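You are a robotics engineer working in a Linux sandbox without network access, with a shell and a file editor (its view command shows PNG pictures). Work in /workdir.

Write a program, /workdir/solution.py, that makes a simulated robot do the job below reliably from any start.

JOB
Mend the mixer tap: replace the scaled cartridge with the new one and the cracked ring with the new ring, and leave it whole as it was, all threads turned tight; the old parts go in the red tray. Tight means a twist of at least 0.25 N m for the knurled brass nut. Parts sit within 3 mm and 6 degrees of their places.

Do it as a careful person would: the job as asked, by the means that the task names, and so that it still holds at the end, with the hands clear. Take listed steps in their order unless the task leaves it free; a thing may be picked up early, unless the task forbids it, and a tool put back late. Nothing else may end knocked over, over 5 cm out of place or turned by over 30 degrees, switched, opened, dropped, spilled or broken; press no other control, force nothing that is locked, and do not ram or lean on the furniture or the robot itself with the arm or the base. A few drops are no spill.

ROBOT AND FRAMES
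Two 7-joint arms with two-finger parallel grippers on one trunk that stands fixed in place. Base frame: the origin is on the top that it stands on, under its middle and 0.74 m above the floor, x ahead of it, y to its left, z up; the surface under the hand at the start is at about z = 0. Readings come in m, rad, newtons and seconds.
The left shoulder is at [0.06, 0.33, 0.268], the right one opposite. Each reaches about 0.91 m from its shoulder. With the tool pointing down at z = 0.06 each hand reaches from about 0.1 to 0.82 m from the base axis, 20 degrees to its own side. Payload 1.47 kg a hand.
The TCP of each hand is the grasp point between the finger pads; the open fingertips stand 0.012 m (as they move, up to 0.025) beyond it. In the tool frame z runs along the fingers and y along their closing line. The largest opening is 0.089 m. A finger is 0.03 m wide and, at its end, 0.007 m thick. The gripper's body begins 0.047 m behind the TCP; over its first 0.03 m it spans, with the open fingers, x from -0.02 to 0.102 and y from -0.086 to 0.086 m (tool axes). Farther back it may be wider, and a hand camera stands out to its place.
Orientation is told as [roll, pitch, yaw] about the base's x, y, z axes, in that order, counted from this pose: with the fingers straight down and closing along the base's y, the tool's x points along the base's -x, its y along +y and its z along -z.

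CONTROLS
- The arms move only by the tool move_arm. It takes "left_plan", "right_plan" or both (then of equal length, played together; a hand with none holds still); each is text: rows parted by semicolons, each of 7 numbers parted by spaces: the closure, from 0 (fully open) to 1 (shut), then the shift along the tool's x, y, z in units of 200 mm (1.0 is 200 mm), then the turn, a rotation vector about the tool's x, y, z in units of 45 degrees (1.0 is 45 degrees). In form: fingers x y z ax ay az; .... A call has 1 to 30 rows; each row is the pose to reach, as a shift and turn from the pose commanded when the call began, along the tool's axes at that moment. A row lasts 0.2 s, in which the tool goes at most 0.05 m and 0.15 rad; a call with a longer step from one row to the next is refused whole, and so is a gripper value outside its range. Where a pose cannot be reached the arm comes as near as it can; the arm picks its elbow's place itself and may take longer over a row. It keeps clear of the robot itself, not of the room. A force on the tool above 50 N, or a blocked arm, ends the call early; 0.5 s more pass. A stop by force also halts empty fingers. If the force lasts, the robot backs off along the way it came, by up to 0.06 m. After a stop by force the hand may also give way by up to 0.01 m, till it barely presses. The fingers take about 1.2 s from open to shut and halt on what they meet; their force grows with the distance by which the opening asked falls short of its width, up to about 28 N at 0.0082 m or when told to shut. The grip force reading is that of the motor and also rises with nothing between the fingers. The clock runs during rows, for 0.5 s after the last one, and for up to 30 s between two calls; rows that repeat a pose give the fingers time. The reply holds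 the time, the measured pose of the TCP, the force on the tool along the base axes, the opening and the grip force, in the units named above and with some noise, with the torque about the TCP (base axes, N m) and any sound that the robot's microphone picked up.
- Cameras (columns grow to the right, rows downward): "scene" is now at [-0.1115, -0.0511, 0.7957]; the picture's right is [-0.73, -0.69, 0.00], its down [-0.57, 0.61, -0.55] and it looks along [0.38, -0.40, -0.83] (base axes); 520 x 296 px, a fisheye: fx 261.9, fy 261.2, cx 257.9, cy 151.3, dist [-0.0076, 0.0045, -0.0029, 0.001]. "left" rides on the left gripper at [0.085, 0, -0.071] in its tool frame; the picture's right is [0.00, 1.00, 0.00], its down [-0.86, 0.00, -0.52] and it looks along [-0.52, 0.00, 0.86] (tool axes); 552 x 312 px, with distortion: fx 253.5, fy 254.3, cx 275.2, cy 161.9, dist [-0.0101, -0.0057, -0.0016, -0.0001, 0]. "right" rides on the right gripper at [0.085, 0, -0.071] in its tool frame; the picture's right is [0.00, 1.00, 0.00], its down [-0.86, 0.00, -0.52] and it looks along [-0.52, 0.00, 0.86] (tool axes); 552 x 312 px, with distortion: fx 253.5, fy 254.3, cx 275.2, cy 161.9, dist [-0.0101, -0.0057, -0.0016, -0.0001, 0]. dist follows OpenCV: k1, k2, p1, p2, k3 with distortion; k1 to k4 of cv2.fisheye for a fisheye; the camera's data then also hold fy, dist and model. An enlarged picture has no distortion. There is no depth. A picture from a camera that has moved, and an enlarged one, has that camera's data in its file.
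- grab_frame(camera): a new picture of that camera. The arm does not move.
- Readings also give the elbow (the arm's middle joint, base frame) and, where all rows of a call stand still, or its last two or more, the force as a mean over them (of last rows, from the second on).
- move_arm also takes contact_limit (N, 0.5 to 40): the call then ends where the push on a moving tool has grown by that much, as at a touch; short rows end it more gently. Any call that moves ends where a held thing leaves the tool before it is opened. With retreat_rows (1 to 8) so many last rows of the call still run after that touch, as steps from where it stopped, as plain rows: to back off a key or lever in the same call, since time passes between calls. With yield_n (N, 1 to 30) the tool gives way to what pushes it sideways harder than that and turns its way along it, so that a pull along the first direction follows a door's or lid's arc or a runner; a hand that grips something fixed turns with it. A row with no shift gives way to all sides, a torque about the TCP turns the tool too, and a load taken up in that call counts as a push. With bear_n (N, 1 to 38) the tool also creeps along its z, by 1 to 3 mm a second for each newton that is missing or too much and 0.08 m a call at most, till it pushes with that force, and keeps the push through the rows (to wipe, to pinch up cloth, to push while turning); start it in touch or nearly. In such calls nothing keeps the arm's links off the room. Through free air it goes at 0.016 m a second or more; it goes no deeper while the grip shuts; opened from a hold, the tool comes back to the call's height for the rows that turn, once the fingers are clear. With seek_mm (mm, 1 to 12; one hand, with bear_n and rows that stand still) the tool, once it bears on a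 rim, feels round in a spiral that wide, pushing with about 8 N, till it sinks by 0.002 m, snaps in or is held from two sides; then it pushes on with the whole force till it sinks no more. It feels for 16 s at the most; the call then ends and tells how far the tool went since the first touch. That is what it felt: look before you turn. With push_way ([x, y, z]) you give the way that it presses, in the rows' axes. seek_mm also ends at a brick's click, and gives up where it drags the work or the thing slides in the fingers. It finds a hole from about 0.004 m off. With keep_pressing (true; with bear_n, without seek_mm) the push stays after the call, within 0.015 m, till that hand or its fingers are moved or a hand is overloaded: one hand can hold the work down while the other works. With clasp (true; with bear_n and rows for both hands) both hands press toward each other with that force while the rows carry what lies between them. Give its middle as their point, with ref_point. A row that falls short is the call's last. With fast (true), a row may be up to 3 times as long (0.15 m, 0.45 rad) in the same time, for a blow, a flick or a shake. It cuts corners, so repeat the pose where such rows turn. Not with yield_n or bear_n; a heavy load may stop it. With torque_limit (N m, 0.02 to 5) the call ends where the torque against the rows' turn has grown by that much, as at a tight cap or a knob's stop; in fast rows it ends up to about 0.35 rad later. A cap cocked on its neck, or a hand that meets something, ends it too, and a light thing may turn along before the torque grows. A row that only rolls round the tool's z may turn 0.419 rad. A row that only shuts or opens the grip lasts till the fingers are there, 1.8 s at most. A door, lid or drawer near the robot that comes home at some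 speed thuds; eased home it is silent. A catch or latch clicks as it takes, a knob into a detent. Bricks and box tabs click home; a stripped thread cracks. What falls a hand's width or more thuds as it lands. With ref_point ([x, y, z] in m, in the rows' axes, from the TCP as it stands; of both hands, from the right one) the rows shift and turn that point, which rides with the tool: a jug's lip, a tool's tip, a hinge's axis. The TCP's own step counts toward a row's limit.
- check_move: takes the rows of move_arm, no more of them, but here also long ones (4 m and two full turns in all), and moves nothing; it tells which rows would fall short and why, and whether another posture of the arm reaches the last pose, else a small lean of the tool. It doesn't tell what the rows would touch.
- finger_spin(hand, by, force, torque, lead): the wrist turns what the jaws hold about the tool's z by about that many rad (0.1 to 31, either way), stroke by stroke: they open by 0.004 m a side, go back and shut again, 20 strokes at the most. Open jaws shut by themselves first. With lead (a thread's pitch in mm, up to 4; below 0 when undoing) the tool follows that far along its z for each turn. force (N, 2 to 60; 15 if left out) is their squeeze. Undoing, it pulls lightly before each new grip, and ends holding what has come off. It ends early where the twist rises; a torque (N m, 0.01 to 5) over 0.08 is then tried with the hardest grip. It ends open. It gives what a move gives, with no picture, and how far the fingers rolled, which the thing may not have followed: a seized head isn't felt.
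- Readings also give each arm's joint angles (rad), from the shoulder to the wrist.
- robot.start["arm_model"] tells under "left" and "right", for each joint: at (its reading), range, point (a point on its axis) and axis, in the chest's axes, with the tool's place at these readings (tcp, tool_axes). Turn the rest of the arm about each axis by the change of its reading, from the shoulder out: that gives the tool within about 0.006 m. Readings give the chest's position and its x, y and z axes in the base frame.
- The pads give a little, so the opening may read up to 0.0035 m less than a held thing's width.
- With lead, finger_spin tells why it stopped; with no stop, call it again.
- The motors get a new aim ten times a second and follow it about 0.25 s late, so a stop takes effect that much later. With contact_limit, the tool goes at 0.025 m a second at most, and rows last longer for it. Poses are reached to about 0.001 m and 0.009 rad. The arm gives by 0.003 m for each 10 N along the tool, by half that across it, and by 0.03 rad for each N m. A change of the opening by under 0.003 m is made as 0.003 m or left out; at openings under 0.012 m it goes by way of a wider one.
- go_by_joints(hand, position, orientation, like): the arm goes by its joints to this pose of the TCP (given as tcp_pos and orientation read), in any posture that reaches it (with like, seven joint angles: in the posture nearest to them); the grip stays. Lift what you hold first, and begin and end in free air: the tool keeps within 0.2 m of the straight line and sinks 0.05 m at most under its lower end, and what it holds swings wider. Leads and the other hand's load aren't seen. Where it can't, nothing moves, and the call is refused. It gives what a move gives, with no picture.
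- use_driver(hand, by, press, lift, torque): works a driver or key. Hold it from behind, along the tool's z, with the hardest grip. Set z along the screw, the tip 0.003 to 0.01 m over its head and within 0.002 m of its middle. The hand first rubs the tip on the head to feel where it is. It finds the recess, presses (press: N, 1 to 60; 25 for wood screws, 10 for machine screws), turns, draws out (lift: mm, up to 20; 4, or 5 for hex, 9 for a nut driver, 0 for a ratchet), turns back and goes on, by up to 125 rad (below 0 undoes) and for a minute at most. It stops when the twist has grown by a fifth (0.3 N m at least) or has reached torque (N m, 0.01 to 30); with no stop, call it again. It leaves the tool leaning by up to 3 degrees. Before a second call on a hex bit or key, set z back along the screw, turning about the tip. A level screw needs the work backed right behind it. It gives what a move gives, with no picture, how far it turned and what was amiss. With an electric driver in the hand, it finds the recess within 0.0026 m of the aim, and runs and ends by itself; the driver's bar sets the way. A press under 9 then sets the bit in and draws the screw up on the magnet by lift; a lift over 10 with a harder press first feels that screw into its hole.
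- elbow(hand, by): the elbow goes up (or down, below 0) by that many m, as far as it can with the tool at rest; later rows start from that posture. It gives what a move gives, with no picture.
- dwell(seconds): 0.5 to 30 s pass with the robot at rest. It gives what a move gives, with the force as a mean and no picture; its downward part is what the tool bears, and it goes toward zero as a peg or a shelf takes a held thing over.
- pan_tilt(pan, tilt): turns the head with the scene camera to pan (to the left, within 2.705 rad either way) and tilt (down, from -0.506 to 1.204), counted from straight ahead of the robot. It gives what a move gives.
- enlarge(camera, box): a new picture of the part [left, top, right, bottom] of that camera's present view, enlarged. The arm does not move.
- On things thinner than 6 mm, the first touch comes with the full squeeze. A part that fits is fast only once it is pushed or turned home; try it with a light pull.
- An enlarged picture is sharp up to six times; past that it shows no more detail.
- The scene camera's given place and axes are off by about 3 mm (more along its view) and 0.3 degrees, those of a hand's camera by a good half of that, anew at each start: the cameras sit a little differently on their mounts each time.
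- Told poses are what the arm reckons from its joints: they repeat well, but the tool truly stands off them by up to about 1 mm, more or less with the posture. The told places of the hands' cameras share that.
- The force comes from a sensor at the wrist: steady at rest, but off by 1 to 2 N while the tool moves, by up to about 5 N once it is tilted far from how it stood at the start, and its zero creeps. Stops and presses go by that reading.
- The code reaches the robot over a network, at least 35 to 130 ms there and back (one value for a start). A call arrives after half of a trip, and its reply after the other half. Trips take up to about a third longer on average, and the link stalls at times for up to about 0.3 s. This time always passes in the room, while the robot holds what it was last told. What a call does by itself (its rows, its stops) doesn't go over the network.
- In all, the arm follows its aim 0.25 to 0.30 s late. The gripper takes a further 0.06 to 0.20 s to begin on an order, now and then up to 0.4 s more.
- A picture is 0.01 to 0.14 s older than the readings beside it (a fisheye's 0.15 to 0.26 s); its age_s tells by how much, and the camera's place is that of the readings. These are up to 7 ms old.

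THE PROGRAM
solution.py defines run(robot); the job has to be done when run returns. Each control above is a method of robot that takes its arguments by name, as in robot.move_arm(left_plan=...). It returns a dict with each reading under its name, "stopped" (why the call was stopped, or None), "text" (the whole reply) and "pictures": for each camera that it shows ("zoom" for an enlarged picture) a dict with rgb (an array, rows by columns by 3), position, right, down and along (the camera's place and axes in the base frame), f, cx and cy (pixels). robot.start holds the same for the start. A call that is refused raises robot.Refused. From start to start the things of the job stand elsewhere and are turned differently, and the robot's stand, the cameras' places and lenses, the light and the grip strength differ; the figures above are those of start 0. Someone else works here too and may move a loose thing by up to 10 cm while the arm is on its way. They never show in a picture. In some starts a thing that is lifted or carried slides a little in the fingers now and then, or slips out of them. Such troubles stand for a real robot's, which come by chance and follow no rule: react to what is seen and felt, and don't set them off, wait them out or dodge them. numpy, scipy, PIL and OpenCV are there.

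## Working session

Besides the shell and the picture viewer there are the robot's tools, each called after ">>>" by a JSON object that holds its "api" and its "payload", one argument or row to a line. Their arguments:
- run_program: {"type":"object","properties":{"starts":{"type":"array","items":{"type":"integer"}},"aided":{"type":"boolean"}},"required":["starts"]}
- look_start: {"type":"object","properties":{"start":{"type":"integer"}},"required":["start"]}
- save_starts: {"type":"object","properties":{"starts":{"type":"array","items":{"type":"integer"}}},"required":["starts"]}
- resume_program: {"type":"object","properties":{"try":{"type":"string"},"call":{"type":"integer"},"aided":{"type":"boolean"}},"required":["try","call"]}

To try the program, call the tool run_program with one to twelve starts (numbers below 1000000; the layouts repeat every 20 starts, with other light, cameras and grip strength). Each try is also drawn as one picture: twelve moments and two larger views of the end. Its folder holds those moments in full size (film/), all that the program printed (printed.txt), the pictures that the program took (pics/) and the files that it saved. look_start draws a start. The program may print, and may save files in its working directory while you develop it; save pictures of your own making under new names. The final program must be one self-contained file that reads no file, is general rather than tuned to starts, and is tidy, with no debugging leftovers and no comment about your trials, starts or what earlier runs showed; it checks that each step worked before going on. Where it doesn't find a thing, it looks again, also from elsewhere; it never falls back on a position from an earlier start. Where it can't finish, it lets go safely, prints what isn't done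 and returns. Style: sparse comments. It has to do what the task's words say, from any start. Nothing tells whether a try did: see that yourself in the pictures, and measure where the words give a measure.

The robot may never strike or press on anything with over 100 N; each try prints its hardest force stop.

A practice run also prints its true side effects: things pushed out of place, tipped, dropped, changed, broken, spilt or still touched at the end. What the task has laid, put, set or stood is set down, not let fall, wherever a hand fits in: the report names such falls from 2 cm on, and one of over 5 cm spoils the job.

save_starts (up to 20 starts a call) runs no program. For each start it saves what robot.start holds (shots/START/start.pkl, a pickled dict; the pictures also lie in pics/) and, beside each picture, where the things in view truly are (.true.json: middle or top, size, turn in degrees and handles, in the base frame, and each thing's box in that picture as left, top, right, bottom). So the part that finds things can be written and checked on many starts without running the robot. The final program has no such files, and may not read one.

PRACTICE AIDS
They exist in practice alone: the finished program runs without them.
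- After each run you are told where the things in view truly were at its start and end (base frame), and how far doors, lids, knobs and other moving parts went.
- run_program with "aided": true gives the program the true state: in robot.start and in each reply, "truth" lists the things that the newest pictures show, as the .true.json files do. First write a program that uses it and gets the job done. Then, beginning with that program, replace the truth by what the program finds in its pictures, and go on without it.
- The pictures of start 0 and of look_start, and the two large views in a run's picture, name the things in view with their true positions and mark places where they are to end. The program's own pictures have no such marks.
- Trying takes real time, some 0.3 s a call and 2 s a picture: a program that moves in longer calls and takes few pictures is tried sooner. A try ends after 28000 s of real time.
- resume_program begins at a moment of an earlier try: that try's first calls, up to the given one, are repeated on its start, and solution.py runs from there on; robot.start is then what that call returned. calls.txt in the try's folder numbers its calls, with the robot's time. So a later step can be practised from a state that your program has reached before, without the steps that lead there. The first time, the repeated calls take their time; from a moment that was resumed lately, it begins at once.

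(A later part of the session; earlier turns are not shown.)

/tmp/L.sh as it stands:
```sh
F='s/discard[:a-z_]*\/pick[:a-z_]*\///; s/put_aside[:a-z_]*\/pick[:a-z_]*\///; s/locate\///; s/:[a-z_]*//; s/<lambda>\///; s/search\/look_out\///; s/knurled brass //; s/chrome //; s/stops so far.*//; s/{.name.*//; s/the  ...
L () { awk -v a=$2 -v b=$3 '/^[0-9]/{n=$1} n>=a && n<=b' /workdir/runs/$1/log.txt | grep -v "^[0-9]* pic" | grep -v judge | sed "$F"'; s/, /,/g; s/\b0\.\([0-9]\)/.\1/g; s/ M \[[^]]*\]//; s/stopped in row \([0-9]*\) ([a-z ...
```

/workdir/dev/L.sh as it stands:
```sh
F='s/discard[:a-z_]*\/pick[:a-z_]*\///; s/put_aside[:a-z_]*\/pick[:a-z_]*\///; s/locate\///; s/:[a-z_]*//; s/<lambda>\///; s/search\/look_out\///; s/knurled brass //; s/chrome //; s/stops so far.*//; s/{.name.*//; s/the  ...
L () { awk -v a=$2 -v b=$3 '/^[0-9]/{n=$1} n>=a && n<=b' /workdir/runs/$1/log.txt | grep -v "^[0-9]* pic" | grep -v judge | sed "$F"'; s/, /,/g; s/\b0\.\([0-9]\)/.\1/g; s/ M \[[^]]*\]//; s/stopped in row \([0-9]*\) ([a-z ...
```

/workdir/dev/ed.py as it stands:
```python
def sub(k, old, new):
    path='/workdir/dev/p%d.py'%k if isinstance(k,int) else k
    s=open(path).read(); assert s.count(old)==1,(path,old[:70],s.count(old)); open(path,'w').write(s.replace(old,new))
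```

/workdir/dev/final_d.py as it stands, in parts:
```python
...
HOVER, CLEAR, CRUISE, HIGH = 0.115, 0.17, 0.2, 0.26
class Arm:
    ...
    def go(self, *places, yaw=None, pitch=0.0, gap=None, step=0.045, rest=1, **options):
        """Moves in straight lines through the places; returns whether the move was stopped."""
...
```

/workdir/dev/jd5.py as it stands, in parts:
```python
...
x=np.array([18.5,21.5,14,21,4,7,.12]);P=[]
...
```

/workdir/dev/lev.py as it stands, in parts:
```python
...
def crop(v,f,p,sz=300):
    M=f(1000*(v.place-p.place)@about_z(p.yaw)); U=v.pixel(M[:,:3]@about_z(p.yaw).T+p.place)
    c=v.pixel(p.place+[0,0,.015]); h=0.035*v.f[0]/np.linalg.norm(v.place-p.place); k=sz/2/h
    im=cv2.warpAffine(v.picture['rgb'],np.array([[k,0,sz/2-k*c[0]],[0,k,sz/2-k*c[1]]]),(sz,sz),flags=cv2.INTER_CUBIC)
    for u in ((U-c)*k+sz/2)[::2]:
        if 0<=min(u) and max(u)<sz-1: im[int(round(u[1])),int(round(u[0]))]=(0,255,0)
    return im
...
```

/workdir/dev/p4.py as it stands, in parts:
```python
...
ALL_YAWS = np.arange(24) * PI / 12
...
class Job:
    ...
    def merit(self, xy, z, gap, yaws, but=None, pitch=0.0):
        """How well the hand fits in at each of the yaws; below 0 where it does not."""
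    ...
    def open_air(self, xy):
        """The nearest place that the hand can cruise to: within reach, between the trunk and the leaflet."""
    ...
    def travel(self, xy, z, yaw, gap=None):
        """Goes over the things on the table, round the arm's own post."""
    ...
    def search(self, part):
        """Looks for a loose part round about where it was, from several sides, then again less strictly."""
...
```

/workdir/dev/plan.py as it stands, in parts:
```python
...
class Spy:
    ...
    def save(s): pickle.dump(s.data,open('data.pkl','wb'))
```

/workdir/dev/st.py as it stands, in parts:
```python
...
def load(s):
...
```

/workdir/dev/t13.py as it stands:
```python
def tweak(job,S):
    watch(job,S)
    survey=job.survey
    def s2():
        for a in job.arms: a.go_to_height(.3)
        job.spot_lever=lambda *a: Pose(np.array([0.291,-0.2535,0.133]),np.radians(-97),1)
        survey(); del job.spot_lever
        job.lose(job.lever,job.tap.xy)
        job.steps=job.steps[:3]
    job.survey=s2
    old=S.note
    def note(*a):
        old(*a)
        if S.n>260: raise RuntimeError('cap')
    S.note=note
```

>>> {"api": "resume_program", "payload": {
  "try": "055_start116",
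  "call": 75,
  "aided": true
}}

```text
start 116: the program ran to its end; ended at 232 s after 95 calls; force stops 0; side effects: none; picture: runs/057_start116/film.png
truly, at the start (base frame, m): mixer tap body middle [0.284, -0.314, 0.054], turned -99.0 degrees; new cartridge middle [0.276, 0.068, 0.037], turned -85.0 degrees; new ring middle [0.285, -0.001, 0.008], turned -85.0 degrees; chrome cover middle [0.294, -0.253, 0.113], turned -99.0 degrees; chrome lever middle [0.289, -0.287, 0.147], turned -99.0 degrees; scrap tray top [0.25, -0.596, 0.004], turned -82.0 degrees; leaflet middle [0.489, -0.208, 0.133], turned -94.0 degrees; parts tray middle [0.281, 0.034, 0.006], turned -85.0 degrees; red tray middle [0.25, -0.596, 0.013], turned -82.0 degrees
truly, at the end (base frame, m): mixer tap body middle [0.283, -0.315, 0.054], turned -98.0 degrees; new cartridge middle [0.276, 0.068, 0.037], turned -85.0 degrees; new ring middle [0.285, -0.001, 0.008], turned -85.0 degrees; knurled brass nut middle [0.292, -0.254, 0.111], turned -98.0 degrees; chrome cover middle [0.292, -0.254, 0.113], turned -98.0 degrees; chrome lever middle [0.174, -0.287, 0.013], turned 163.0 degrees; scaled cartridge middle [0.29, -0.253, 0.111], turned -98.0 degrees; cracked ring middle [0.292, -0.254, 0.116], turned -98.0 degrees; scrap tray top [0.25, -0.596, 0.004], turned -82.0 degrees; red tray middle [0.25, -0.596, 0.013], turned -82.0 degrees; red towel middle [0.398, 0.391, 0.023], its own corners [[0.438, 0.42, 0.006], [0.444, 0.508, 0.015], [0.411, 0.377, 0.056], [0.321, 0.273, 0.001]], 20% lying open
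81   found lever in 25: rel[ 55 -89] y151 t0 s1.00 | true rel[  47 -113] y163 t20 z-19
85 Miss the left hand cannot reach [ 0.29 -0.25  0.42]
86 Miss the left hand cannot reach [ 0.29 -0.25  0.24]
87 Miss the left hand cannot reach [ 0.29 -0.25  0.24]
88 Miss the left hand cannot reach [ 0.29 -0.25  0.24]
89 Miss the left hand cannot reach [ 0.29 -0.25  0.24]
90 Miss the left hand cannot reach [ 0.29 -0.25  0.24]
91 Miss the left hand cannot reach [ 0.29 -0.25  0.24]
gave up
real 120 sim 232.3 calls 93
```

```bash
cd /workdir && . dev/L.sh; L 057_start116 81 88 330
```

```text
 find_dots (198.9 -295.5 .0 y162.8 s1.00) -> (197.0 -297.3 .0 y151.8 s1.00)
 81 found lever in 25 rel[ 55 -89] y151 t0 s1.00 | true rel[ 47 -113] y163 t20 z-19
82 211.3 locate/use_arm_for/withdraw r [.2629,-.2797,.33] [-.004,.0,-3.072] F [.2,.2,.0] g .0887 0
83 213.2 locate/use_arm_for/withdraw r [.2997,-.5205,.4202] [.003,.004,-3.142] F [.0,.3,.3] g .0887 0
84 217.8 locate/use_arm_for/calibrate/travel l [.2954,.0518,.4195] [.009,-.004,.473] F [-.3,-.4,-.6] g .0887 0
85 220.3 locate/use_arm_for/calibrate/travel l [.2927,-.2107,.4204] [-.007,-.002,-.459] F [-.5,-.3,-.2] g .0887 0 left hand out of reach,approached as far as the arm can: row 8 (row 8: the arm is stretched; short by .043 m and .122 rad)
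 RAISE Miss the left hand cannot reach [ .29 -.25 .42] locate/use_arm_for/calibrate/travel
86 221.1 locate/use_arm_for/calibrate/travel l [.2923,-.2115,.4197] [-.007,-.002,-.459] F [-.4,-.3,.0] g .0887 0 left hand out of reach,approached as far as the arm can: row 1 (row 1: the arm is stretched; short by .037 m and .035 rad)
 RAISE Miss the left hand cannot reach [ .29 -.25 .24] locate/use_arm_for/calibrate/travel
87 221.9 locate/use_arm_for/calibrate/travel l [.2923,-.2129,.4187] [-.007,-.001,-.468] F [-.5,-.3,-.3] g .0887 0 left hand out of reach,approached as far as the arm can: row 1 (row 1: the arm is stretched; short by .036 m and .035 rad)
 RAISE Miss the left hand cannot reach [ .29 -.25 .24] locate/use_arm_for/calibrate/travel
88 222.7 locate/use_arm_for/calibrate/travel l [.2916,-.2149,.4177] [-.009,-.003,-.468] F [-.5,-.5,-.1] g .0887 0 left hand out of reach,approached as far as the arm can: row 1 (row 1: the arm is stretched; short by .039 m and .035 rad)
 RAISE Miss the left hand cannot reach [ .29 -.25 .24] locate/use_arm_for/calibrate/travel
```

```bash
cd /workdir/dev && python3 - <<'E'
from ed import sub
sub(4,'''        arm.go([*a, level], [*self.open_air(a + share * (b - a)), level], [*b, level], rest=0, **hand)
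''','''        arm.go([*a, level], [*self.open_air(a + share * (b - a)), level], [*b, min(level, 0.28)], rest=0, **hand)
''')
E
cd ..; dev/mk dev/dropper.py dev/t13.py
```

```text
(no output)
```

>>> {"api": "resume_program", "payload": {
  "try": "055_start116",
  "call": 75,
  "aided": true
}}

```text
start 116: the program ran to its end; ended at 532 s after 263 calls; force stops 0; side effects: none; picture: runs/058_start116/film.png
truly, at the start (base frame, m): mixer tap body middle [0.284, -0.314, 0.054], turned -99.0 degrees; new cartridge middle [0.276, 0.068, 0.037], turned -85.0 degrees; new ring middle [0.285, -0.001, 0.008], turned -85.0 degrees; chrome cover middle [0.294, -0.253, 0.113], turned -99.0 degrees; chrome lever middle [0.289, -0.287, 0.147], turned -99.0 degrees; scrap tray top [0.25, -0.596, 0.004], turned -82.0 degrees; leaflet middle [0.489, -0.208, 0.133], turned -94.0 degrees; parts tray middle [0.281, 0.034, 0.006], turned -85.0 degrees; red tray middle [0.25, -0.596, 0.013], turned -82.0 degrees
truly, at the end (base frame, m): mixer tap body middle [0.283, -0.315, 0.054], turned -98.0 degrees; new cartridge middle [0.276, 0.068, 0.037], turned -85.0 degrees; new ring middle [0.285, -0.001, 0.008], turned -85.0 degrees; chrome cover middle [0.292, -0.254, 0.113], turned -98.0 degrees; chrome lever middle [0.164, -0.258, 0.014], turned 162.0 degrees; scaled cartridge middle [0.29, -0.253, 0.111], turned -98.0 degrees; scrap tray top [0.25, -0.596, 0.004], turned -82.0 degrees; leaflet middle [0.489, -0.208, 0.133], turned -94.0 degrees; parts tray middle [0.281, 0.034, 0.006], turned -85.0 degrees; red tray middle [0.25, -0.596, 0.013], turned -82.0 degrees
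97   found lever in 41: rel[ 53 -80] y-14 t180 s0.24 | true rel[  47 -113] y163 t20 z-19
131   found lever in 8: rel[ 53 -80] y162 t0 s1.00 | true rel[  47 -115] y162 t0 z0
145   found lever in 8: rel[ 26 -91] y162 t0 s1.00 | true rel[  20 -126] y162 t0 z0
150 Miss the left hand cannot reach [ 0.2  -0.27  0.03]
    seize 145 turn180 0.0 False gap0.06 False
151 Miss the left hand cannot reach [ 0.2  -0.26  0.09]
165   found lever in 8: rel[ 26 -91] y162 t0 s1.00 | true rel[  20 -126] y162 t0 z0
170 Miss the left hand cannot reach [ 0.2  -0.27  0.03]
    seize 165 turn180 0.0 False gap0.06 False
171 Miss the left hand cannot reach [ 0.2  -0.26  0.09]
185   found lever in 8: rel[ 26 -91] y162 t0 s1.00 | true rel[  20 -126] y162 t0 z0
190 Miss the left hand cannot reach [ 0.2  -0.27  0.03]
    seize 185 turn180 0.0 False gap0.06 False
191 Miss the left hand cannot reach [ 0.2  -0.26  0.09]
205   found lever in 8: rel[ 26 -91] y162 t0 s1.00 | true rel[  20 -126] y162 t0 z0
210 Miss the left hand cannot reach [ 0.2  -0.27  0.03]
    seize 205 turn180 0.0 False gap0.06 False
211 Miss the left hand cannot reach [ 0.2  -0.26  0.09]
225   found lever in 8: rel[ 26 -92] y162 t0 s1.00 | true rel[  20 -126] y162 t0 z0
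230 Miss the left hand cannot reach [ 0.2  -0.27  0.03]
    seize 225 turn180 0.0 False gap0.06 False
231 Miss the left hand cannot reach [ 0.2  -0.26  0.09]
244   found lever in 8: rel[ 26 -91] y162 t0 s1.00 | true rel[  20 -126] y162 t0 z0
249 Miss the left hand cannot reach [ 0.2  -0.27  0.03]
    seize 244 turn180 0.0 False gap0.06 False
250 Miss the left hand cannot reach [ 0.2  -0.26  0.09]
            ~~~~~~~~~~~~~~~~~~^^^^^^^^^^^^^^^^^^^^^^^^^^^
  File "solution.py", line 1702, in f
    r=getattr(s._r,name)(**kw);s.n+=1;s.note(r,name,kw);return r
                                      ~~~~~~^^^^^^^^^^^
  File "solution.py", line 1665, in note
    if S.n>260: raise RuntimeError('cap')
                ^^^^^^^^^^^^^^^^^^^^^^^^^
RuntimeError: cap

real 362 sim 531.4 calls 261
```

```bash
cd /workdir && . dev/L.sh; L 058_start116 117 125 300;  L 058_start116 132 138 300; L 058_start116 146 152 330
```

```text
 fit cover_and_stem_outline (291.7 -253.8 95.0 y-97.0 s0.00) -> (292.2 -253.8 95.0 y-97.0 s0.25)
118 279.0 rescue/drag/travel l [.2767,-.2638,.1994] [.0,-.002,1.861] F [-.5,-.9,-.3] g .0 18
119 283.2 rescue/drag/travel l [.2622,-.2716,.2004] [.002,-.002,-.522] F [-.7,-.8,-.2] g .0 18
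120 284.9 rescue/drag/travel l [.2037,-.2889,.0916] [-.002,.002,-.527] F [-.4,-.4,-.1] g .0 17
121 287.4 rescue/drag l cl [.2036,-.2888,.0616] [-.002,.002,-.527] F [-.9,-.8,-.1] g .0 18 CONTACT10
122 291.4 rescue/drag l {'bear_n': 4} [.1957,-.2602,.0391] [.0,.002,-.527] F [-.4,-.6,-.3] g .0 18
 TRUTH lever [.172,-.286,.014] 162.0 0 [.0,.028]
123 292.3 rescue/drag l [.195,-.2589,.0984] [-.002,.002,-.527] F [-.3,-.7,-.7] g .0 18
124 293.9 travel l [.2464,-.2323,.201] [-.002,.002,-.527] F [-.7,-.8,.0] g .0 18
125 298.0 travel l [.2646,-.2838,.2002] [.002,.0,1.895] F [-.3,-.5,-.3] g .0887 0
132 309.4 rescue/drag/travel l [.2622,-.2755,.1999] [-.003,.0,.662] F [-.1,-.8,-.4] g .0 23
133 311.8 rescue/drag/travel l [.2622,-.2729,.1992] [.002,-.002,-.524] F [-.3,-.8,.1] g .0 23
134 313.6 rescue/drag/travel l [.2037,-.2885,.0919] [.003,.0,-.524] F [-.5,-.6,-.2] g .0 23
135 316.9 rescue/drag l cl [.2035,-.2891,.0461] [.003,.0,-.524] F [-.3,-.2,.4] g .0 23 CONTACT14
136 320.8 rescue/drag l {'bear_n': 4} [.1959,-.2624,.0463] [-.004,-.004,-.523] F [-.4,-2.7,4.3] g .0 22
 TRUTH lever [.164,-.26,.014] 162.0 0 [.0,.028]
137 321.8 rescue/drag l [.1954,-.2603,.1022] [.002,.0,-.521] F [-.3,-.5,-.4] g .0 22
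 TRUTH lever [.164,-.258,.014] 162.0 0 [.0,.028]
138 323.7 travel l [.2471,-.2348,.1972] [.003,.0,-.524] F [-.3,-.7,-.2] g .0 22
146 339.7 rescue/<genexpr>/seize/travel l [.2518,-.2444,.2] [.004,-.003,.622] F [-.4,-1.2,-.4] g .058 0
147 341.6 rescue/<genexpr>/seize/travel l [.2521,-.2441,.2] [.003,-.002,-.307] F [-.4,-.7,-.2] g .058 0
148 343.2 rescue/<genexpr>/seize/travel l [.1978,-.2683,.2608] [.0,.002,-.309] F [-.4,-.9,-.4] g .058 0
149 344.1 rescue/<genexpr>/seize l [.198,-.2682,.2605] [.0,.002,-.309] F [-.2,-1.0,-.4] g .058 0
150 347.2 rescue/<genexpr>/seize l cl [.1978,-.2688,.1967] [.0,.004,-.309] F [-.3,-.6,-.6] g .058 0 left hand out of reach,approached as far as the arm can: row 7 (row 7: the arm would meet the other arm; short by .005 m and .0 rad)
 RAISE Miss the left hand cannot reach [ .2 -.27 .03] rescue/<genexpr>/seize
151 348.7 rescue/drag/travel l [.1976,-.2687,.1969] [.0,.002,-.309] F [-.3,-.7,-.6] g .0 19 left hand out of reach,approached as far as the arm can: row 1 (row 1: the arm would meet the other arm; short by .031 m and .017 rad)
 RAISE Miss the left hand cannot reach [ .2 -.26 .09] rescue/drag/travel
152 349.9 feel_for/travel l [.2521,-.2445,.2002] [.0,.002,-.309] F [-.1,-1.0,-.2] g .0 22
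```

```bash
cd /workdir/dev && python3 - <<'E'
from ed import sub
sub(4,'''        merit = self.merit(xy, z, 0, ALL_YAWS) + self.merit(xy + 0.03 * way, z, 0, ALL_YAWS)
        self.travel(xy, z + 0.045, ALL_YAWS[merit.argmax()], 0)
''','''        yaw = ALL_YAWS[(self.merit(xy, z, 0, ALL_YAWS) + self.merit(xy + 0.03 * way, z, 0, ALL_YAWS)).argmax()]
        self.travel(self.open_air(xy), CRUISE, yaw, 0)
        self.travel(xy, z + 0.045, yaw)
''')
E
cd ..; dev/mk dev/dropper.py dev/t13.py
```

```text
(no output)
```

>>> {"api": "resume_program", "payload": {
  "try": "055_start116",
  "call": 75,
  "aided": true
}}

```text
start 116: the program ran to its end; ended at 419 s after 197 calls; force stops 0; side effects: none; picture: runs/059_start116/film.png
truly, at the start (base frame, m): mixer tap body middle [0.284, -0.314, 0.054], turned -99.0 degrees; new cartridge middle [0.276, 0.068, 0.037], turned -85.0 degrees; new ring middle [0.285, -0.001, 0.008], turned -85.0 degrees; chrome cover middle [0.294, -0.253, 0.113], turned -99.0 degrees; chrome lever middle [0.289, -0.287, 0.147], turned -99.0 degrees; scrap tray top [0.25, -0.596, 0.004], turned -82.0 degrees; leaflet middle [0.489, -0.208, 0.133], turned -94.0 degrees; parts tray middle [0.281, 0.034, 0.006], turned -85.0 degrees; red tray middle [0.25, -0.596, 0.013], turned -82.0 degrees
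truly, at the end (base frame, m): mixer tap body middle [0.283, -0.315, 0.054], turned -98.0 degrees; new cartridge middle [0.276, 0.068, 0.037], turned -85.0 degrees; new ring middle [0.285, -0.001, 0.008], turned -85.0 degrees; knurled brass nut middle [0.292, -0.254, 0.111], turned -98.0 degrees; chrome cover middle [0.292, -0.254, 0.113], turned -98.0 degrees; chrome lever middle [0.202, -0.132, 0.014], turned 179.0 degrees; scaled cartridge middle [0.29, -0.253, 0.111], turned -98.0 degrees; cracked ring middle [0.292, -0.254, 0.116], turned -98.0 degrees; scrap tray top [0.25, -0.596, 0.004], turned -82.0 degrees; red tray middle [0.25, -0.596, 0.013], turned -82.0 degrees; red towel middle [0.398, 0.391, 0.023], its own corners [[0.438, 0.42, 0.006], [0.444, 0.508, 0.015], [0.411, 0.377, 0.056], [0.321, 0.273, 0.001]], 20% lying open
97   found lever in 41: rel[ 53 -80] y-14 t180 s0.25 | true rel[  47 -113] y163 t20 z-19
133   found lever in 8: rel[ 53 -80] y162 t0 s1.00 | true rel[  47 -115] y163 t0 z0
149   found lever in 8: rel[ 27 -91] y162 t0 s1.00 | true rel[  21 -126] y163 t0 z0
154 Miss the left hand cannot reach [ 0.2  -0.27  0.03]
    seize 149 turn180 0.0 False gap0.06 False
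170   found lever in 8: rel[   0 -102] y162 t0 s1.00 | true rel[  -6 -136] y163 t0 z0
finished
real 286 sim 418.5 calls 195
```

```bash
cd /workdir && ls shots | wc -l; python3 - <<'E'
import glob,json,numpy as np
sh=np.array([[.06,.33],[.06,-.33]])
rows=[]
for d in sorted(glob.glob('shots/*'),key=lambda s:int(s.split('/')[-1])):
    T={}
    for f in glob.glob(d+'/pics/*.true.json'):
        j=json.load(open(f)); j=j if isinstance(j,list) else j.get('things',j)
        for t in j: T[t['name']]=t
    o=[]
    for n in ('chrome cover','new cartridge','new ring','red tray'):
        t=T.get(n)
        c=t and (t.get('centre') or t.get('middle') or t.get('top'))
        o.append(np.round(np.sort(np.linalg.norm(sh-c[:2],axis=1)),2) if c else np.array([9,9]))
    if min(x[0] for x in o)<0.2: print(d,*o)
E
```

```text
20
shots/0 [0.19 0.67] [0.35 0.43] [0.28 0.48] [9 9]
```

```bash
cd /workdir && python3 - <<'E'
from PIL import Image
ims=[Image.open(f'runs/055_start{s}/film.png').crop((0,0,1280,600)) for s in (117,121,122)]
W=Image.new('RGB',(1280,1800))
for k,i in enumerate(ims): W.paste(i,(0,600*k))
W.save('pics/m.png')
E
cat dev/t7.py
```

```text
def tweak(job,S):
    D=Dropper(job,S);rng=np.random.default_rng(seed_of(S));Trouble.quiet=True;notes=[]
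    def truth(part): return S.T.get(NAMES.get(part.name,part.name))
    def tt(part):
        t=truth(part);return 't%d'%t['tilt'] if t else 't?'
    def wrapm(name,f):
        old=getattr(job,name)
        def g(*a):
            n=S.n;r=old(*a);f(n,r,*a);return r
        setattr(job,name,g)
    def found(n,p,part):
        t=truth(part);off=np.linalg.norm(np.array(t['centre'][:2])-p.xy)*1e3 if t else 999
        S.log('      FOUND',fmt(p),t)
        notes.append('%d[%d]:%d/%s%s'%(S.n,S.n-n,round(np.degrees(p.tilt)),tt(part),' OFF%d'%off if off>(48 if part.handle else 15) else ''))
    wrapm('search',found)
    wrapm('drag',lambda n,r,*a: notes.append('drag'))
    wrapm('topple',lambda n,r,*a: r and notes.append('push'))
    wrapm('seize',lambda n,r,h: notes.append('%s%d,%.0f%s'%('G' if r else 'x',round(np.degrees(h.turn)),h.pitch,'T' if h.tips else 'h' if h.gap==0.04 else '')))
    cap=[1e9];look=job.look_out
    def look2(*a):
        if S.n>cap[0]: raise Trouble('cap')
        return look(*a)
    job.look_out=look2
    def work():
        job.survey()
        for part in (job.new_ring,job.new_cartridge): job.persist(job.find_spare,part)
        for part,count in PLAN(job):
            plain=0
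            if not count: job.persist(job.put_aside,part)
            for k in range(count):
                notes.clear();n0=S.n;cap[0]=n0+260
                if S.n>650: return
                try:
                    src=part in job.stack
                    job.persist(job.pick,part);D.left=int(rng.integers(3,13))
                    if not src: job.sight_tap(job.best_yaw(job.tap.xy,0.2,0.05))
                    job.park();D.left=None;continue
                except Slipped: D.left=None
                except Trouble as e:
                    print(part.name,n0,'PICKFAIL',e,*notes);D.left=None
                    if job.held: job.give_up()
                    if part in job.stack: return
                    job.parts.remove(part);break
                job.lose(part,job.arm.place[:2]);job.arm.set_gap(2*part.radius+0.02);n0=S.n
                try:
                    job.persist(lambda p: job.locate(p),part)
                    if part in job.stack: notes.append('intap');job.persist(job.put_aside,part)
                    t=truth(part);ok=t and (t['tilt']<6 or 'ring' in part.name and t['tilt']>174)
                    if len(notes)>1 or not ok or S.n-n0>25: print(part.name,n0,'ok' if ok else 'BAD',*notes)
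                    else: plain+=1
                except Trouble as e:
                    t=truth(part);print(part.name,n0,'FAIL',str(e)[-16:],*notes,t and (t['centre'],t['tilt']))
                    if job.held: job.give_up()
                    return
    job.work=work
def PLAN(job): return (job.lever,4),(job.cover,4),(job.nut,2)
```

View /workdir/pics/m.png

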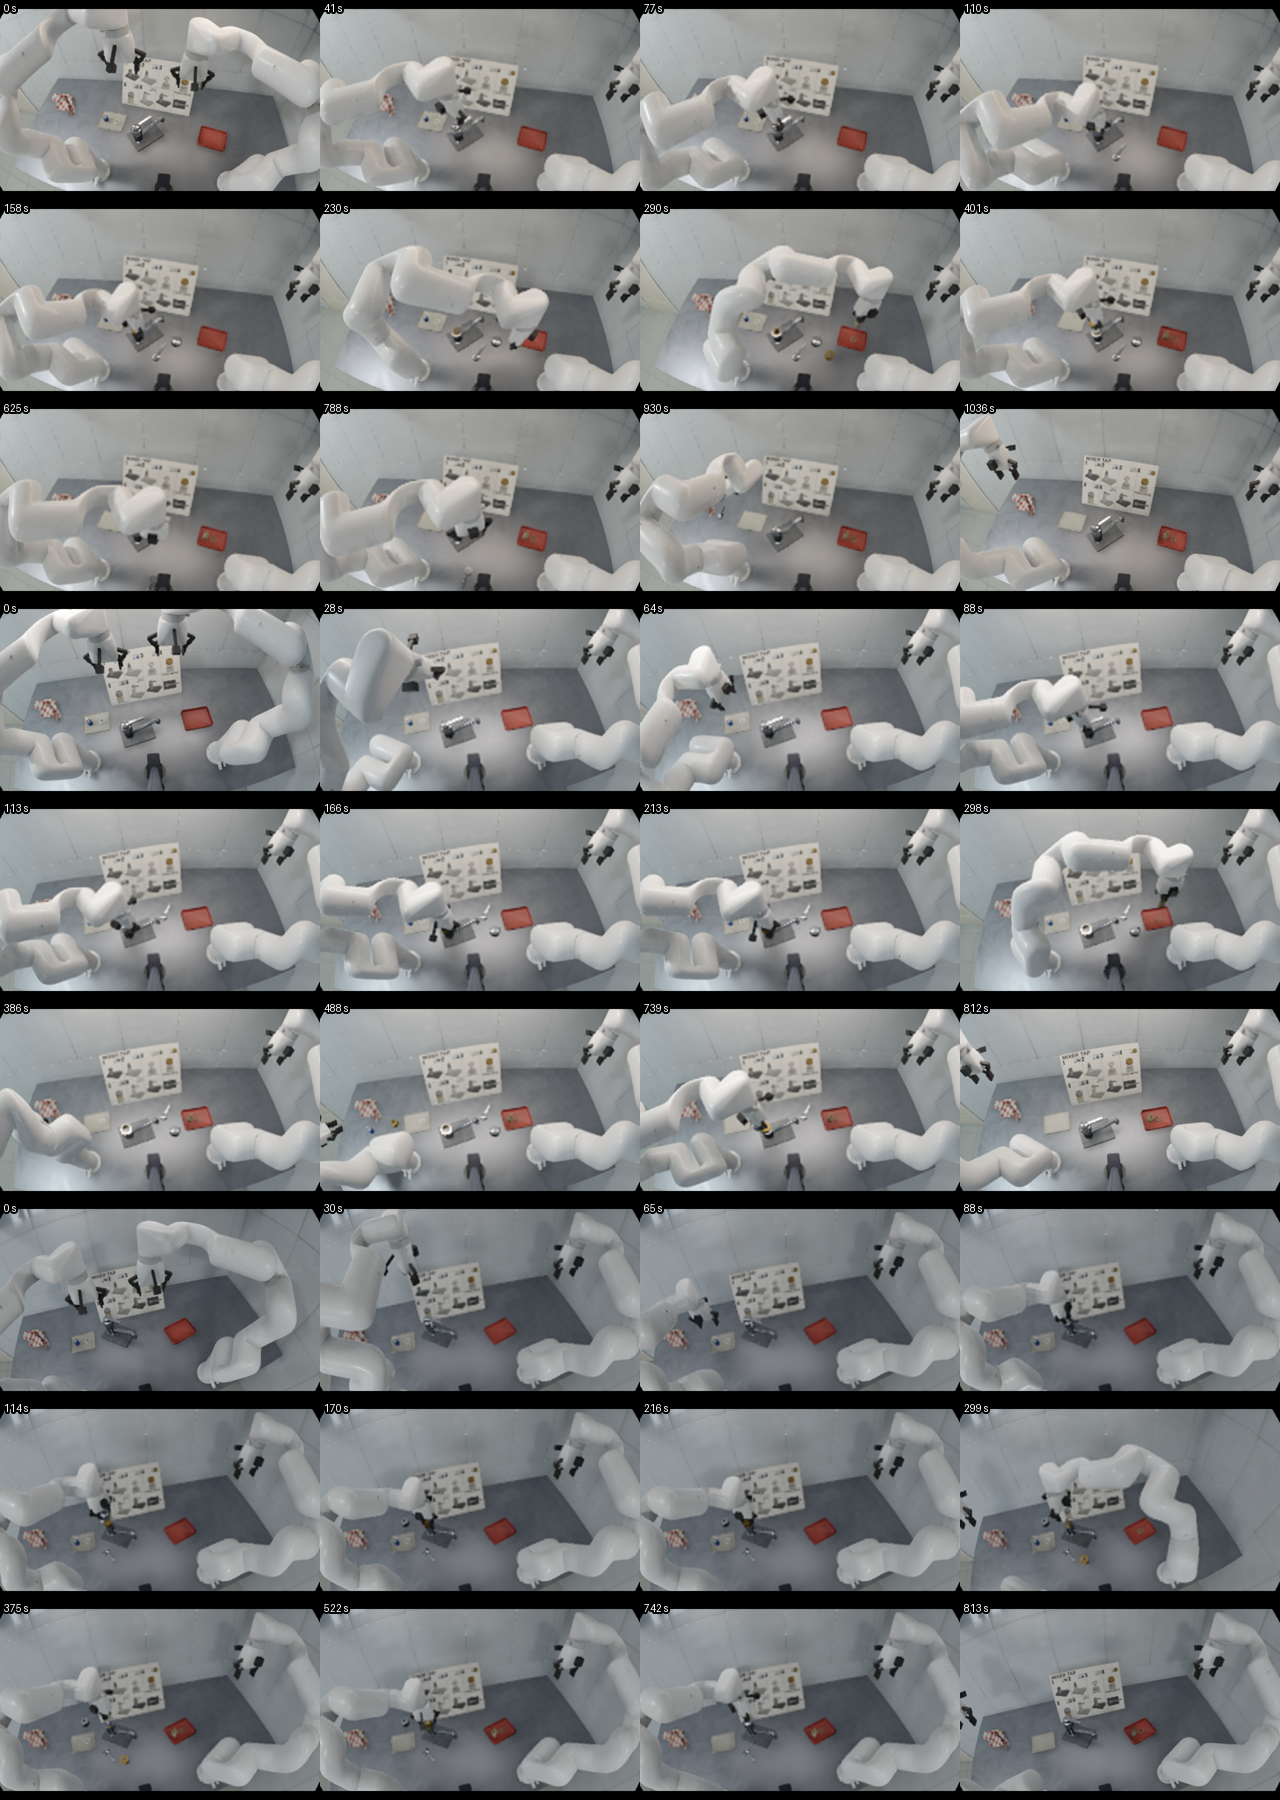

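```bash
cd /workdir && python3 - <<'E'
import glob,pickle,numpy as np,os,re
sh=np.array([[.06,.33],[.06,-.33]])
seen={}
for f in sorted(glob.glob('runs/*/data.pkl'),key=os.path.getsize):
    s=int(re.search(r'start(\d+)',f).group(1))
    if s in seen: continue
    try: D=pickle.load(open(f,'rb'))
    except Exception: continue
    T={}
    for d in D[:14][::-1]: T.update(d.get('truth') or {}) if isinstance(d.get('truth'),dict) else None
    o=[]
    for n in ('chrome cover','new cartridge','new ring','red tray'):
        t=T.get(n); c=t and (t.get('centre') or t.get('top'))
        if c: o.append(np.round(np.sort(np.linalg.norm(sh-c[:2],axis=1)),2))
    if len(o)==4: seen[s]=o
for s in sorted(seen,key=lambda s:s%20): print(s%20,s,*seen[s])
E
```

```text
0 40 [0.19 0.67] [0.35 0.43] [0.28 0.48] [0.44 1.06]
0 0 [0.19 0.67] [0.35 0.43] [0.28 0.48] [0.44 1.06]
0 20 [0.19 0.67] [0.35 0.43] [0.28 0.48] [0.44 1.06]
0 60 [0.19 0.67] [0.35 0.43] [0.28 0.48] [0.44 1.06]
1 1 [0.26 0.47] [0.22 0.7 ] [0.24 0.64] [0.22 0.62]
1 21 [0.26 0.47] [0.22 0.7 ] [0.24 0.64] [0.22 0.62]
1 61 [0.26 0.47] [0.22 0.7 ] [0.24 0.64] [0.22 0.62]
1 81 [0.26 0.47] [0.22 0.7 ] [0.24 0.64] [0.22 0.62]
2 2 [0.44 0.59] [0.35 0.76] [0.36 0.7 ] [0.29 0.66]
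2 22 [0.44 0.59] [0.35 0.76] [0.36 0.7 ] [0.29 0.66]
2 62 [0.44 0.59] [0.35 0.76] [0.36 0.7 ] [0.29 0.66]
3 3 [0.25 0.58] [0.39 0.47] [0.43 0.45] [0.3  0.91]
3 23 [0.25 0.58] [0.39 0.47] [0.43 0.45] [0.3  0.91]
3 63 [0.25 0.58] [0.39 0.47] [0.43 0.45] [0.3  0.91]
4 4 [0.28 0.51] [0.27 0.52] [0.33 0.46] [0.22 0.81]
4 64 [0.28 0.51] [0.27 0.52] [0.33 0.46] [0.22 0.81]
4 24 [0.28 0.51] [0.27 0.52] [0.33 0.46] [0.22 0.81]
5 5 [0.32 0.44] [0.33 0.74] [0.36 0.7 ] [0.3 0.7]
5 25 [0.32 0.44] [0.33 0.74] [0.36 0.7 ] [0.3 0.7]
5 65 [0.32 0.44] [0.33 0.74] [0.36 0.7 ] [0.3 0.7]
6 26 [0.29 0.49] [0.3  0.46] [0.36 0.39] [0.32 0.92]
6 6 [0.29 0.49] [0.3  0.46] [0.36 0.39] [0.32 0.92]
6 46 [0.29 0.49] [0.3  0.46] [0.36 0.39] [0.32 0.92]
6 66 [0.29 0.49] [0.3  0.46] [0.36 0.39] [0.32 0.92]
7 7 [0.27 0.62] [0.42 0.45] [0.39 0.47] [0.41 0.95]
7 47 [0.27 0.62] [0.42 0.45] [0.39 0.47] [0.41 0.95]
7 67 [0.27 0.62] [0.42 0.45] [0.39 0.47] [0.41 0.95]
7 27 [0.27 0.62] [0.42 0.45] [0.39 0.47] [0.41 0.95]
8 8 [0.37 0.52] [0.36 0.74] [0.4 0.7] [0.4  0.69]
8 28 [0.37 0.52] [0.36 0.74] [0.39 0.7 ] [0.4  0.69]
8 68 [0.37 0.52] [0.36 0.74] [0.4 0.7] [0.4  0.69]
8 48 [0.37 0.52] [0.36 0.74] [0.39 0.7 ] [0.4  0.69]
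9 29 [0.38 0.45] [0.28 0.7 ] [0.29 0.63] [0.33 0.68]
9 9 [0.38 0.45] [0.28 0.7 ] [0.29 0.63] [0.33 0.68]
9 49 [0.38 0.45] [0.28 0.7 ] [0.29 0.63] [0.33 0.68]
9 109 [0.38 0.45] [0.28 0.7 ] [0.29 0.63] [0.33 0.68]
10 10 [0.31 0.68] [0.45 0.46] [0.39 0.51] [0.36 0.93]
10 50 [0.31 0.68] [0.45 0.46] [0.39 0.51] [0.36 0.93]
10 30 [0.31 0.68] [0.45 0.46] [0.39 0.51] [0.36 0.93]
11 11 [0.25 0.58] [0.38 0.41] [0.37 0.45] [0.31 0.93]
11 51 [0.25 0.58] [0.38 0.41] [0.37 0.45] [0.31 0.93]
11 31 [0.25 0.58] [0.38 0.41] [0.37 0.45] [0.31 0.93]
12 260912 [0.28 0.49] [0.27 0.5 ] [0.27 0.5 ] [0.35 0.6 ]
12 12 [0.26 0.51] [0.3  0.77] [0.28 0.7 ] [0.35 0.6 ]
12 32 [0.26 0.51] [0.3  0.77] [0.28 0.7 ] [0.35 0.6 ]
12 52 [0.26 0.51] [0.3  0.77] [0.28 0.7 ] [0.35 0.6 ]
13 13 [0.43 0.5 ] [0.33 0.75] [0.34 0.7 ] [0.35 0.65]
13 53 [0.43 0.5 ] [0.32 0.75] [0.34 0.7 ] [0.35 0.65]
13 33 [0.43 0.5 ] [0.32 0.75] [0.34 0.7 ] [0.35 0.65]
14 14 [0.31 0.73] [0.41 0.45] [0.37 0.51] [0.42 1.02]
14 34 [0.31 0.73] [0.41 0.45] [0.37 0.51] [0.42 1.02]
14 54 [0.31 0.73] [0.41 0.45] [0.37 0.51] [0.42 1.02]
15 15 [0.39 0.44] [0.32 0.71] [0.33 0.64] [0.26 0.69]
15 35 [0.39 0.44] [0.32 0.71] [0.33 0.64] [0.26 0.69]
15 55 [0.39 0.44] [0.32 0.71] [0.33 0.64] [0.26 0.69]
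16 16 [0.25 0.63] [0.34 0.45] [0.4 0.4] [0.33 0.95]
16 116 [0.24 0.63] [0.34 0.45] [0.4 0.4] [0.33 0.95]
16 36 [0.25 0.63] [0.34 0.45] [0.4 0.4] [0.33 0.95]
16 56 [0.25 0.63] [0.34 0.45] [0.4 0.4] [0.33 0.95]
17 17 [0.27 0.53] [0.3  0.76] [0.3  0.69] [0.26 0.63]
17 57 [0.27 0.53] [0.3  0.76] [0.3  0.69] [0.26 0.63]
17 37 [0.27 0.53] [0.3  0.76] [0.3  0.69] [0.26 0.63]
18 38 [0.34 0.39] [0.29 0.68] [0.33 0.64] [0.26 0.67]
18 18 [0.34 0.39] [0.29 0.68] [0.33 0.64] [0.26 0.67]
18 58 [0.34 0.39] [0.29 0.68] [0.33 0.64] [0.26 0.67]
19 39 [0.41 0.49] [0.34 0.73] [0.33 0.66] [0.3  0.68]
19 59 [0.41 0.49] [0.34 0.73] [0.33 0.66] [0.3  0.68]
19 19 [0.41 0.49] [0.34 0.73] [0.33 0.66] [0.3  0.68]
```

```bash
cd /workdir && diff dev/p4_d.py dev/p4.py; md5sum solution.py dev/final_d.py; ls runs | tail -4
```

```text
77a78
> FOLDED = 0.16
216c217,219
<         xy = arm.shoulder + (xy - arm.shoulder) * np.clip(1, 0.21 / arm.distance(xy), 0.65 / arm.distance(xy))
---
>         xy = arm.shoulder + (xy - arm.shoulder) * min(1, 0.65 / arm.distance(xy))
>         for each in self.arms:
>             xy = each.shoulder + (xy - each.shoulder) * max(1, 0.21 / each.distance(xy))
233c236
<         arm.go([*a, level], [*self.open_air(a + share * (b - a)), level], [*b, level], rest=0, **hand)
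---
>         arm.go([*a, level], [*self.open_air(a + share * (b - a)), level], [*b, min(level, 0.28)], rest=0, **hand)
245c248
<         """Keeps the arm at work if it reaches the places with ease, else takes the nearer."""
---
>         """Keeps the arm at work if it reaches the places with ease, else takes the better."""
247c250,251
<             return max(arm.distance(xy) for xy in (self.tap.xy, *places))
---
>             spans = [arm.distance(xy) for xy in (self.tap.xy, *places)]
>             return max(spans) if min(spans) > FOLDED else 0.7
515c519,520
<         clear = room(self.heights(), [(0, 0, 0, floor + 0.004)], pose.xy + 0.012 * ways, [0])
---
>         clear = sum(room(self.heights(), [disc], pose.xy + 0.012 * ways, [0])
>                     for disc in ((0, 0, 0, floor + 0.004), (0, 0, 0.07, 0.3)))
518,519c523,525
<         merit = self.merit(xy, z, 0, ALL_YAWS) + self.merit(xy + 0.03 * way, z, 0, ALL_YAWS)
<         self.travel(xy, z + 0.045, ALL_YAWS[merit.argmax()], 0)
---
>         yaw = ALL_YAWS[(self.merit(xy, z, 0, ALL_YAWS) + self.merit(xy + 0.03 * way, z, 0, ALL_YAWS)).argmax()]
>         self.travel(self.open_air(xy), CRUISE, yaw, 0)
>         self.travel(xy, z + 0.045, yaw)
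ca03d8e001f32ebcb7f273ba4ad93521  solution.py
f1934dc41f801addeb4a98be927d9c10  dev/final_d.py
056_start116
057_start116
058_start116
059_start116
```

```bash
cd /workdir && sed -i 's/FOLDED/LEAST_REACH/' dev/p4.py && dev/fin && cp solution.py dev/final_e.py && md5sum solution.py && awk 'length>120' solution.py | wc -l
```

```text
1624 solution.py
9f0d2a9bedbab89adec81d9b53fffbb2  solution.py
0
```

>>> {"api": "run_program", "payload": {
  "starts": [116,109,117,260912]
}}

```text
start 116: the program ran to its end; ended at 726 s after 457 calls; force stops 0; side effects: none; picture: runs/060_start116/film.png
truly, at the start (base frame, m): mixer tap body middle [0.284, -0.314, 0.054], turned -99.0 degrees; new cartridge middle [0.276, 0.068, 0.037], turned -85.0 degrees; new ring middle [0.285, -0.001, 0.008], turned -85.0 degrees; chrome cover middle [0.294, -0.253, 0.113], turned -99.0 degrees; chrome lever middle [0.289, -0.287, 0.147], turned -99.0 degrees; scrap tray top [0.25, -0.596, 0.004], turned -82.0 degrees; leaflet middle [0.489, -0.208, 0.133], turned -94.0 degrees; parts tray middle [0.281, 0.034, 0.006], turned -85.0 degrees; red tray middle [0.25, -0.596, 0.013], turned -82.0 degrees
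truly, at the end (base frame, m): mixer tap body middle [0.279, -0.314, 0.054], turned -95.0 degrees; new cartridge middle [0.284, -0.251, 0.111], turned -96.0 degrees; new ring middle [0.286, -0.251, 0.116], turned 179.0 degrees; chrome cover middle [0.285, -0.252, 0.113], turned -97.0 degrees; chrome lever middle [0.282, -0.287, 0.147], turned -96.0 degrees; scaled cartridge middle [0.244, -0.553, 0.037], turned -165.0 degrees; cracked ring middle [0.249, -0.601, 0.008], turned -178.0 degrees; scrap tray top [0.25, -0.596, 0.004], turned -82.0 degrees; red tray middle [0.25, -0.596, 0.013], turned -82.0 degrees; red towel middle [0.398, 0.391, 0.023], its own corners [[0.438, 0.42, 0.006], [0.444, 0.508, 0.015], [0.411, 0.377, 0.056], [0.321, 0.273, 0.001]], 20% lying open
The tap is mended, and the old parts are in the red tray.

start 109: the program ran to its end; ended at 648 s after 360 calls; force stops 0; side effects: none; picture: runs/060_start109/film.png
truly, at the start (base frame, m): mixer tap body middle [0.266, 0.007, 0.054], turned -142.0 degrees; new cartridge middle [0.344, 0.312, 0.037], turned -101.0 degrees; new ring middle [0.333, 0.243, 0.008], turned -101.0 degrees; chrome cover middle [0.315, 0.046, 0.113], turned -142.0 degrees; chrome lever middle [0.287, 0.024, 0.147], turned -142.0 degrees; scrap tray top [0.381, -0.269, 0.004], turned -90.0 degrees; red tray middle [0.381, -0.269, 0.013], turned -90.0 degrees; leaflet middle [0.567, 0.07, 0.133], turned -86.0 degrees; parts tray middle [0.34, 0.277, 0.006], turned -101.0 degrees
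truly, at the end (base frame, m): mixer tap body middle [0.266, 0.008, 0.054], turned -141.0 degrees; new cartridge middle [0.314, 0.048, 0.111], turned -141.0 degrees; chrome cover middle [0.314, 0.047, 0.113], turned -135.0 degrees; chrome lever middle [0.287, 0.026, 0.147], turned -142.0 degrees; scaled cartridge middle [0.379, -0.309, 0.037], turned -180.0 degrees; cracked ring middle [0.381, -0.263, 0.008], turned -119.0 degrees; scrap tray top [0.381, -0.269, 0.004], turned -90.0 degrees; red towel middle [0.449, 0.64, 0.023], its own corners [[0.488, 0.67, 0.006], [0.494, 0.757, 0.015], [0.461, 0.627, 0.056], [0.371, 0.523, 0.001]], 20% lying open
The tap is mended, and the old parts are in the red tray.

start 117: the program ran to its end; ended at 594 s after 344 calls; force stops 0; side effects: none; picture: runs/060_start117/film.png
truly, at the start (base frame, m): mixer tap body middle [0.309, 0.107, 0.054], turned -48.0 degrees; new cartridge middle [0.361, 0.367, 0.037], turned -95.0 degrees; new ring middle [0.356, 0.298, 0.008], turned -95.0 degrees; chrome cover middle [0.267, 0.153, 0.113], turned -48.0 degrees; chrome lever middle [0.291, 0.127, 0.147], turned -48.0 degrees; scrap tray top [0.306, -0.246, 0.004], turned -103.0 degrees; leaflet middle [0.568, 0.084, 0.133], turned -97.0 degrees; red tray middle [0.306, -0.246, 0.013], turned -103.0 degrees; parts tray middle [0.359, 0.332, 0.006], turned -95.0 degrees
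truly, at the end (base frame, m): mixer tap body middle [0.307, 0.109, 0.054], turned -48.0 degrees; new cartridge middle [0.265, 0.153, 0.111], turned -48.0 degrees; chrome cover middle [0.266, 0.155, 0.113], turned -44.0 degrees; chrome lever middle [0.29, 0.129, 0.147], turned -47.0 degrees; scaled cartridge middle [0.314, -0.208, 0.037], turned -75.0 degrees; cracked ring middle [0.304, -0.253, 0.008], turned -120.0 degrees; scrap tray top [0.306, -0.246, 0.004], turned -103.0 degrees
The tap is mended, and the old parts are in the red tray.

start 260912: the program ran to its end; ended at 611 s after 344 calls; force stops 0; side effects: none; picture: runs/060_start260912/film.png
truly, at the start (base frame, m): mixer tap body middle [0.265, 0.087, 0.054], turned -73.0 degrees; new cartridge middle [0.351, 0.38, 0.037], turned -97.0 degrees; new ring middle [0.344, 0.311, 0.008], turned -97.0 degrees; chrome cover middle [0.246, 0.146, 0.113], turned -73.0 degrees; chrome lever middle [0.257, 0.113, 0.147], turned -73.0 degrees; scrap tray top [0.371, -0.178, 0.004], turned -70.0 degrees; leaflet middle [0.57, 0.155, 0.133], turned -87.0 degrees; red tray middle [0.371, -0.178, 0.013], turned -70.0 degrees; parts tray middle [0.348, 0.345, 0.006], turned -97.0 degrees
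truly, at the end (base frame, m): mixer tap body middle [0.262, 0.091, 0.054], turned -72.0 degrees; new cartridge middle [0.241, 0.149, 0.111], turned -72.0 degrees; chrome cover middle [0.243, 0.15, 0.113], turned -71.0 degrees; chrome lever middle [0.254, 0.117, 0.147], turned -72.0 degrees; scaled cartridge middle [0.357, -0.135, 0.037], turned -90.0 degrees; cracked ring middle [0.371, -0.186, 0.008], turned -105.0 degrees; scrap tray top [0.371, -0.178, 0.004], turned -70.0 degrees
The tap is mended, and the old parts are in the red tray.
```

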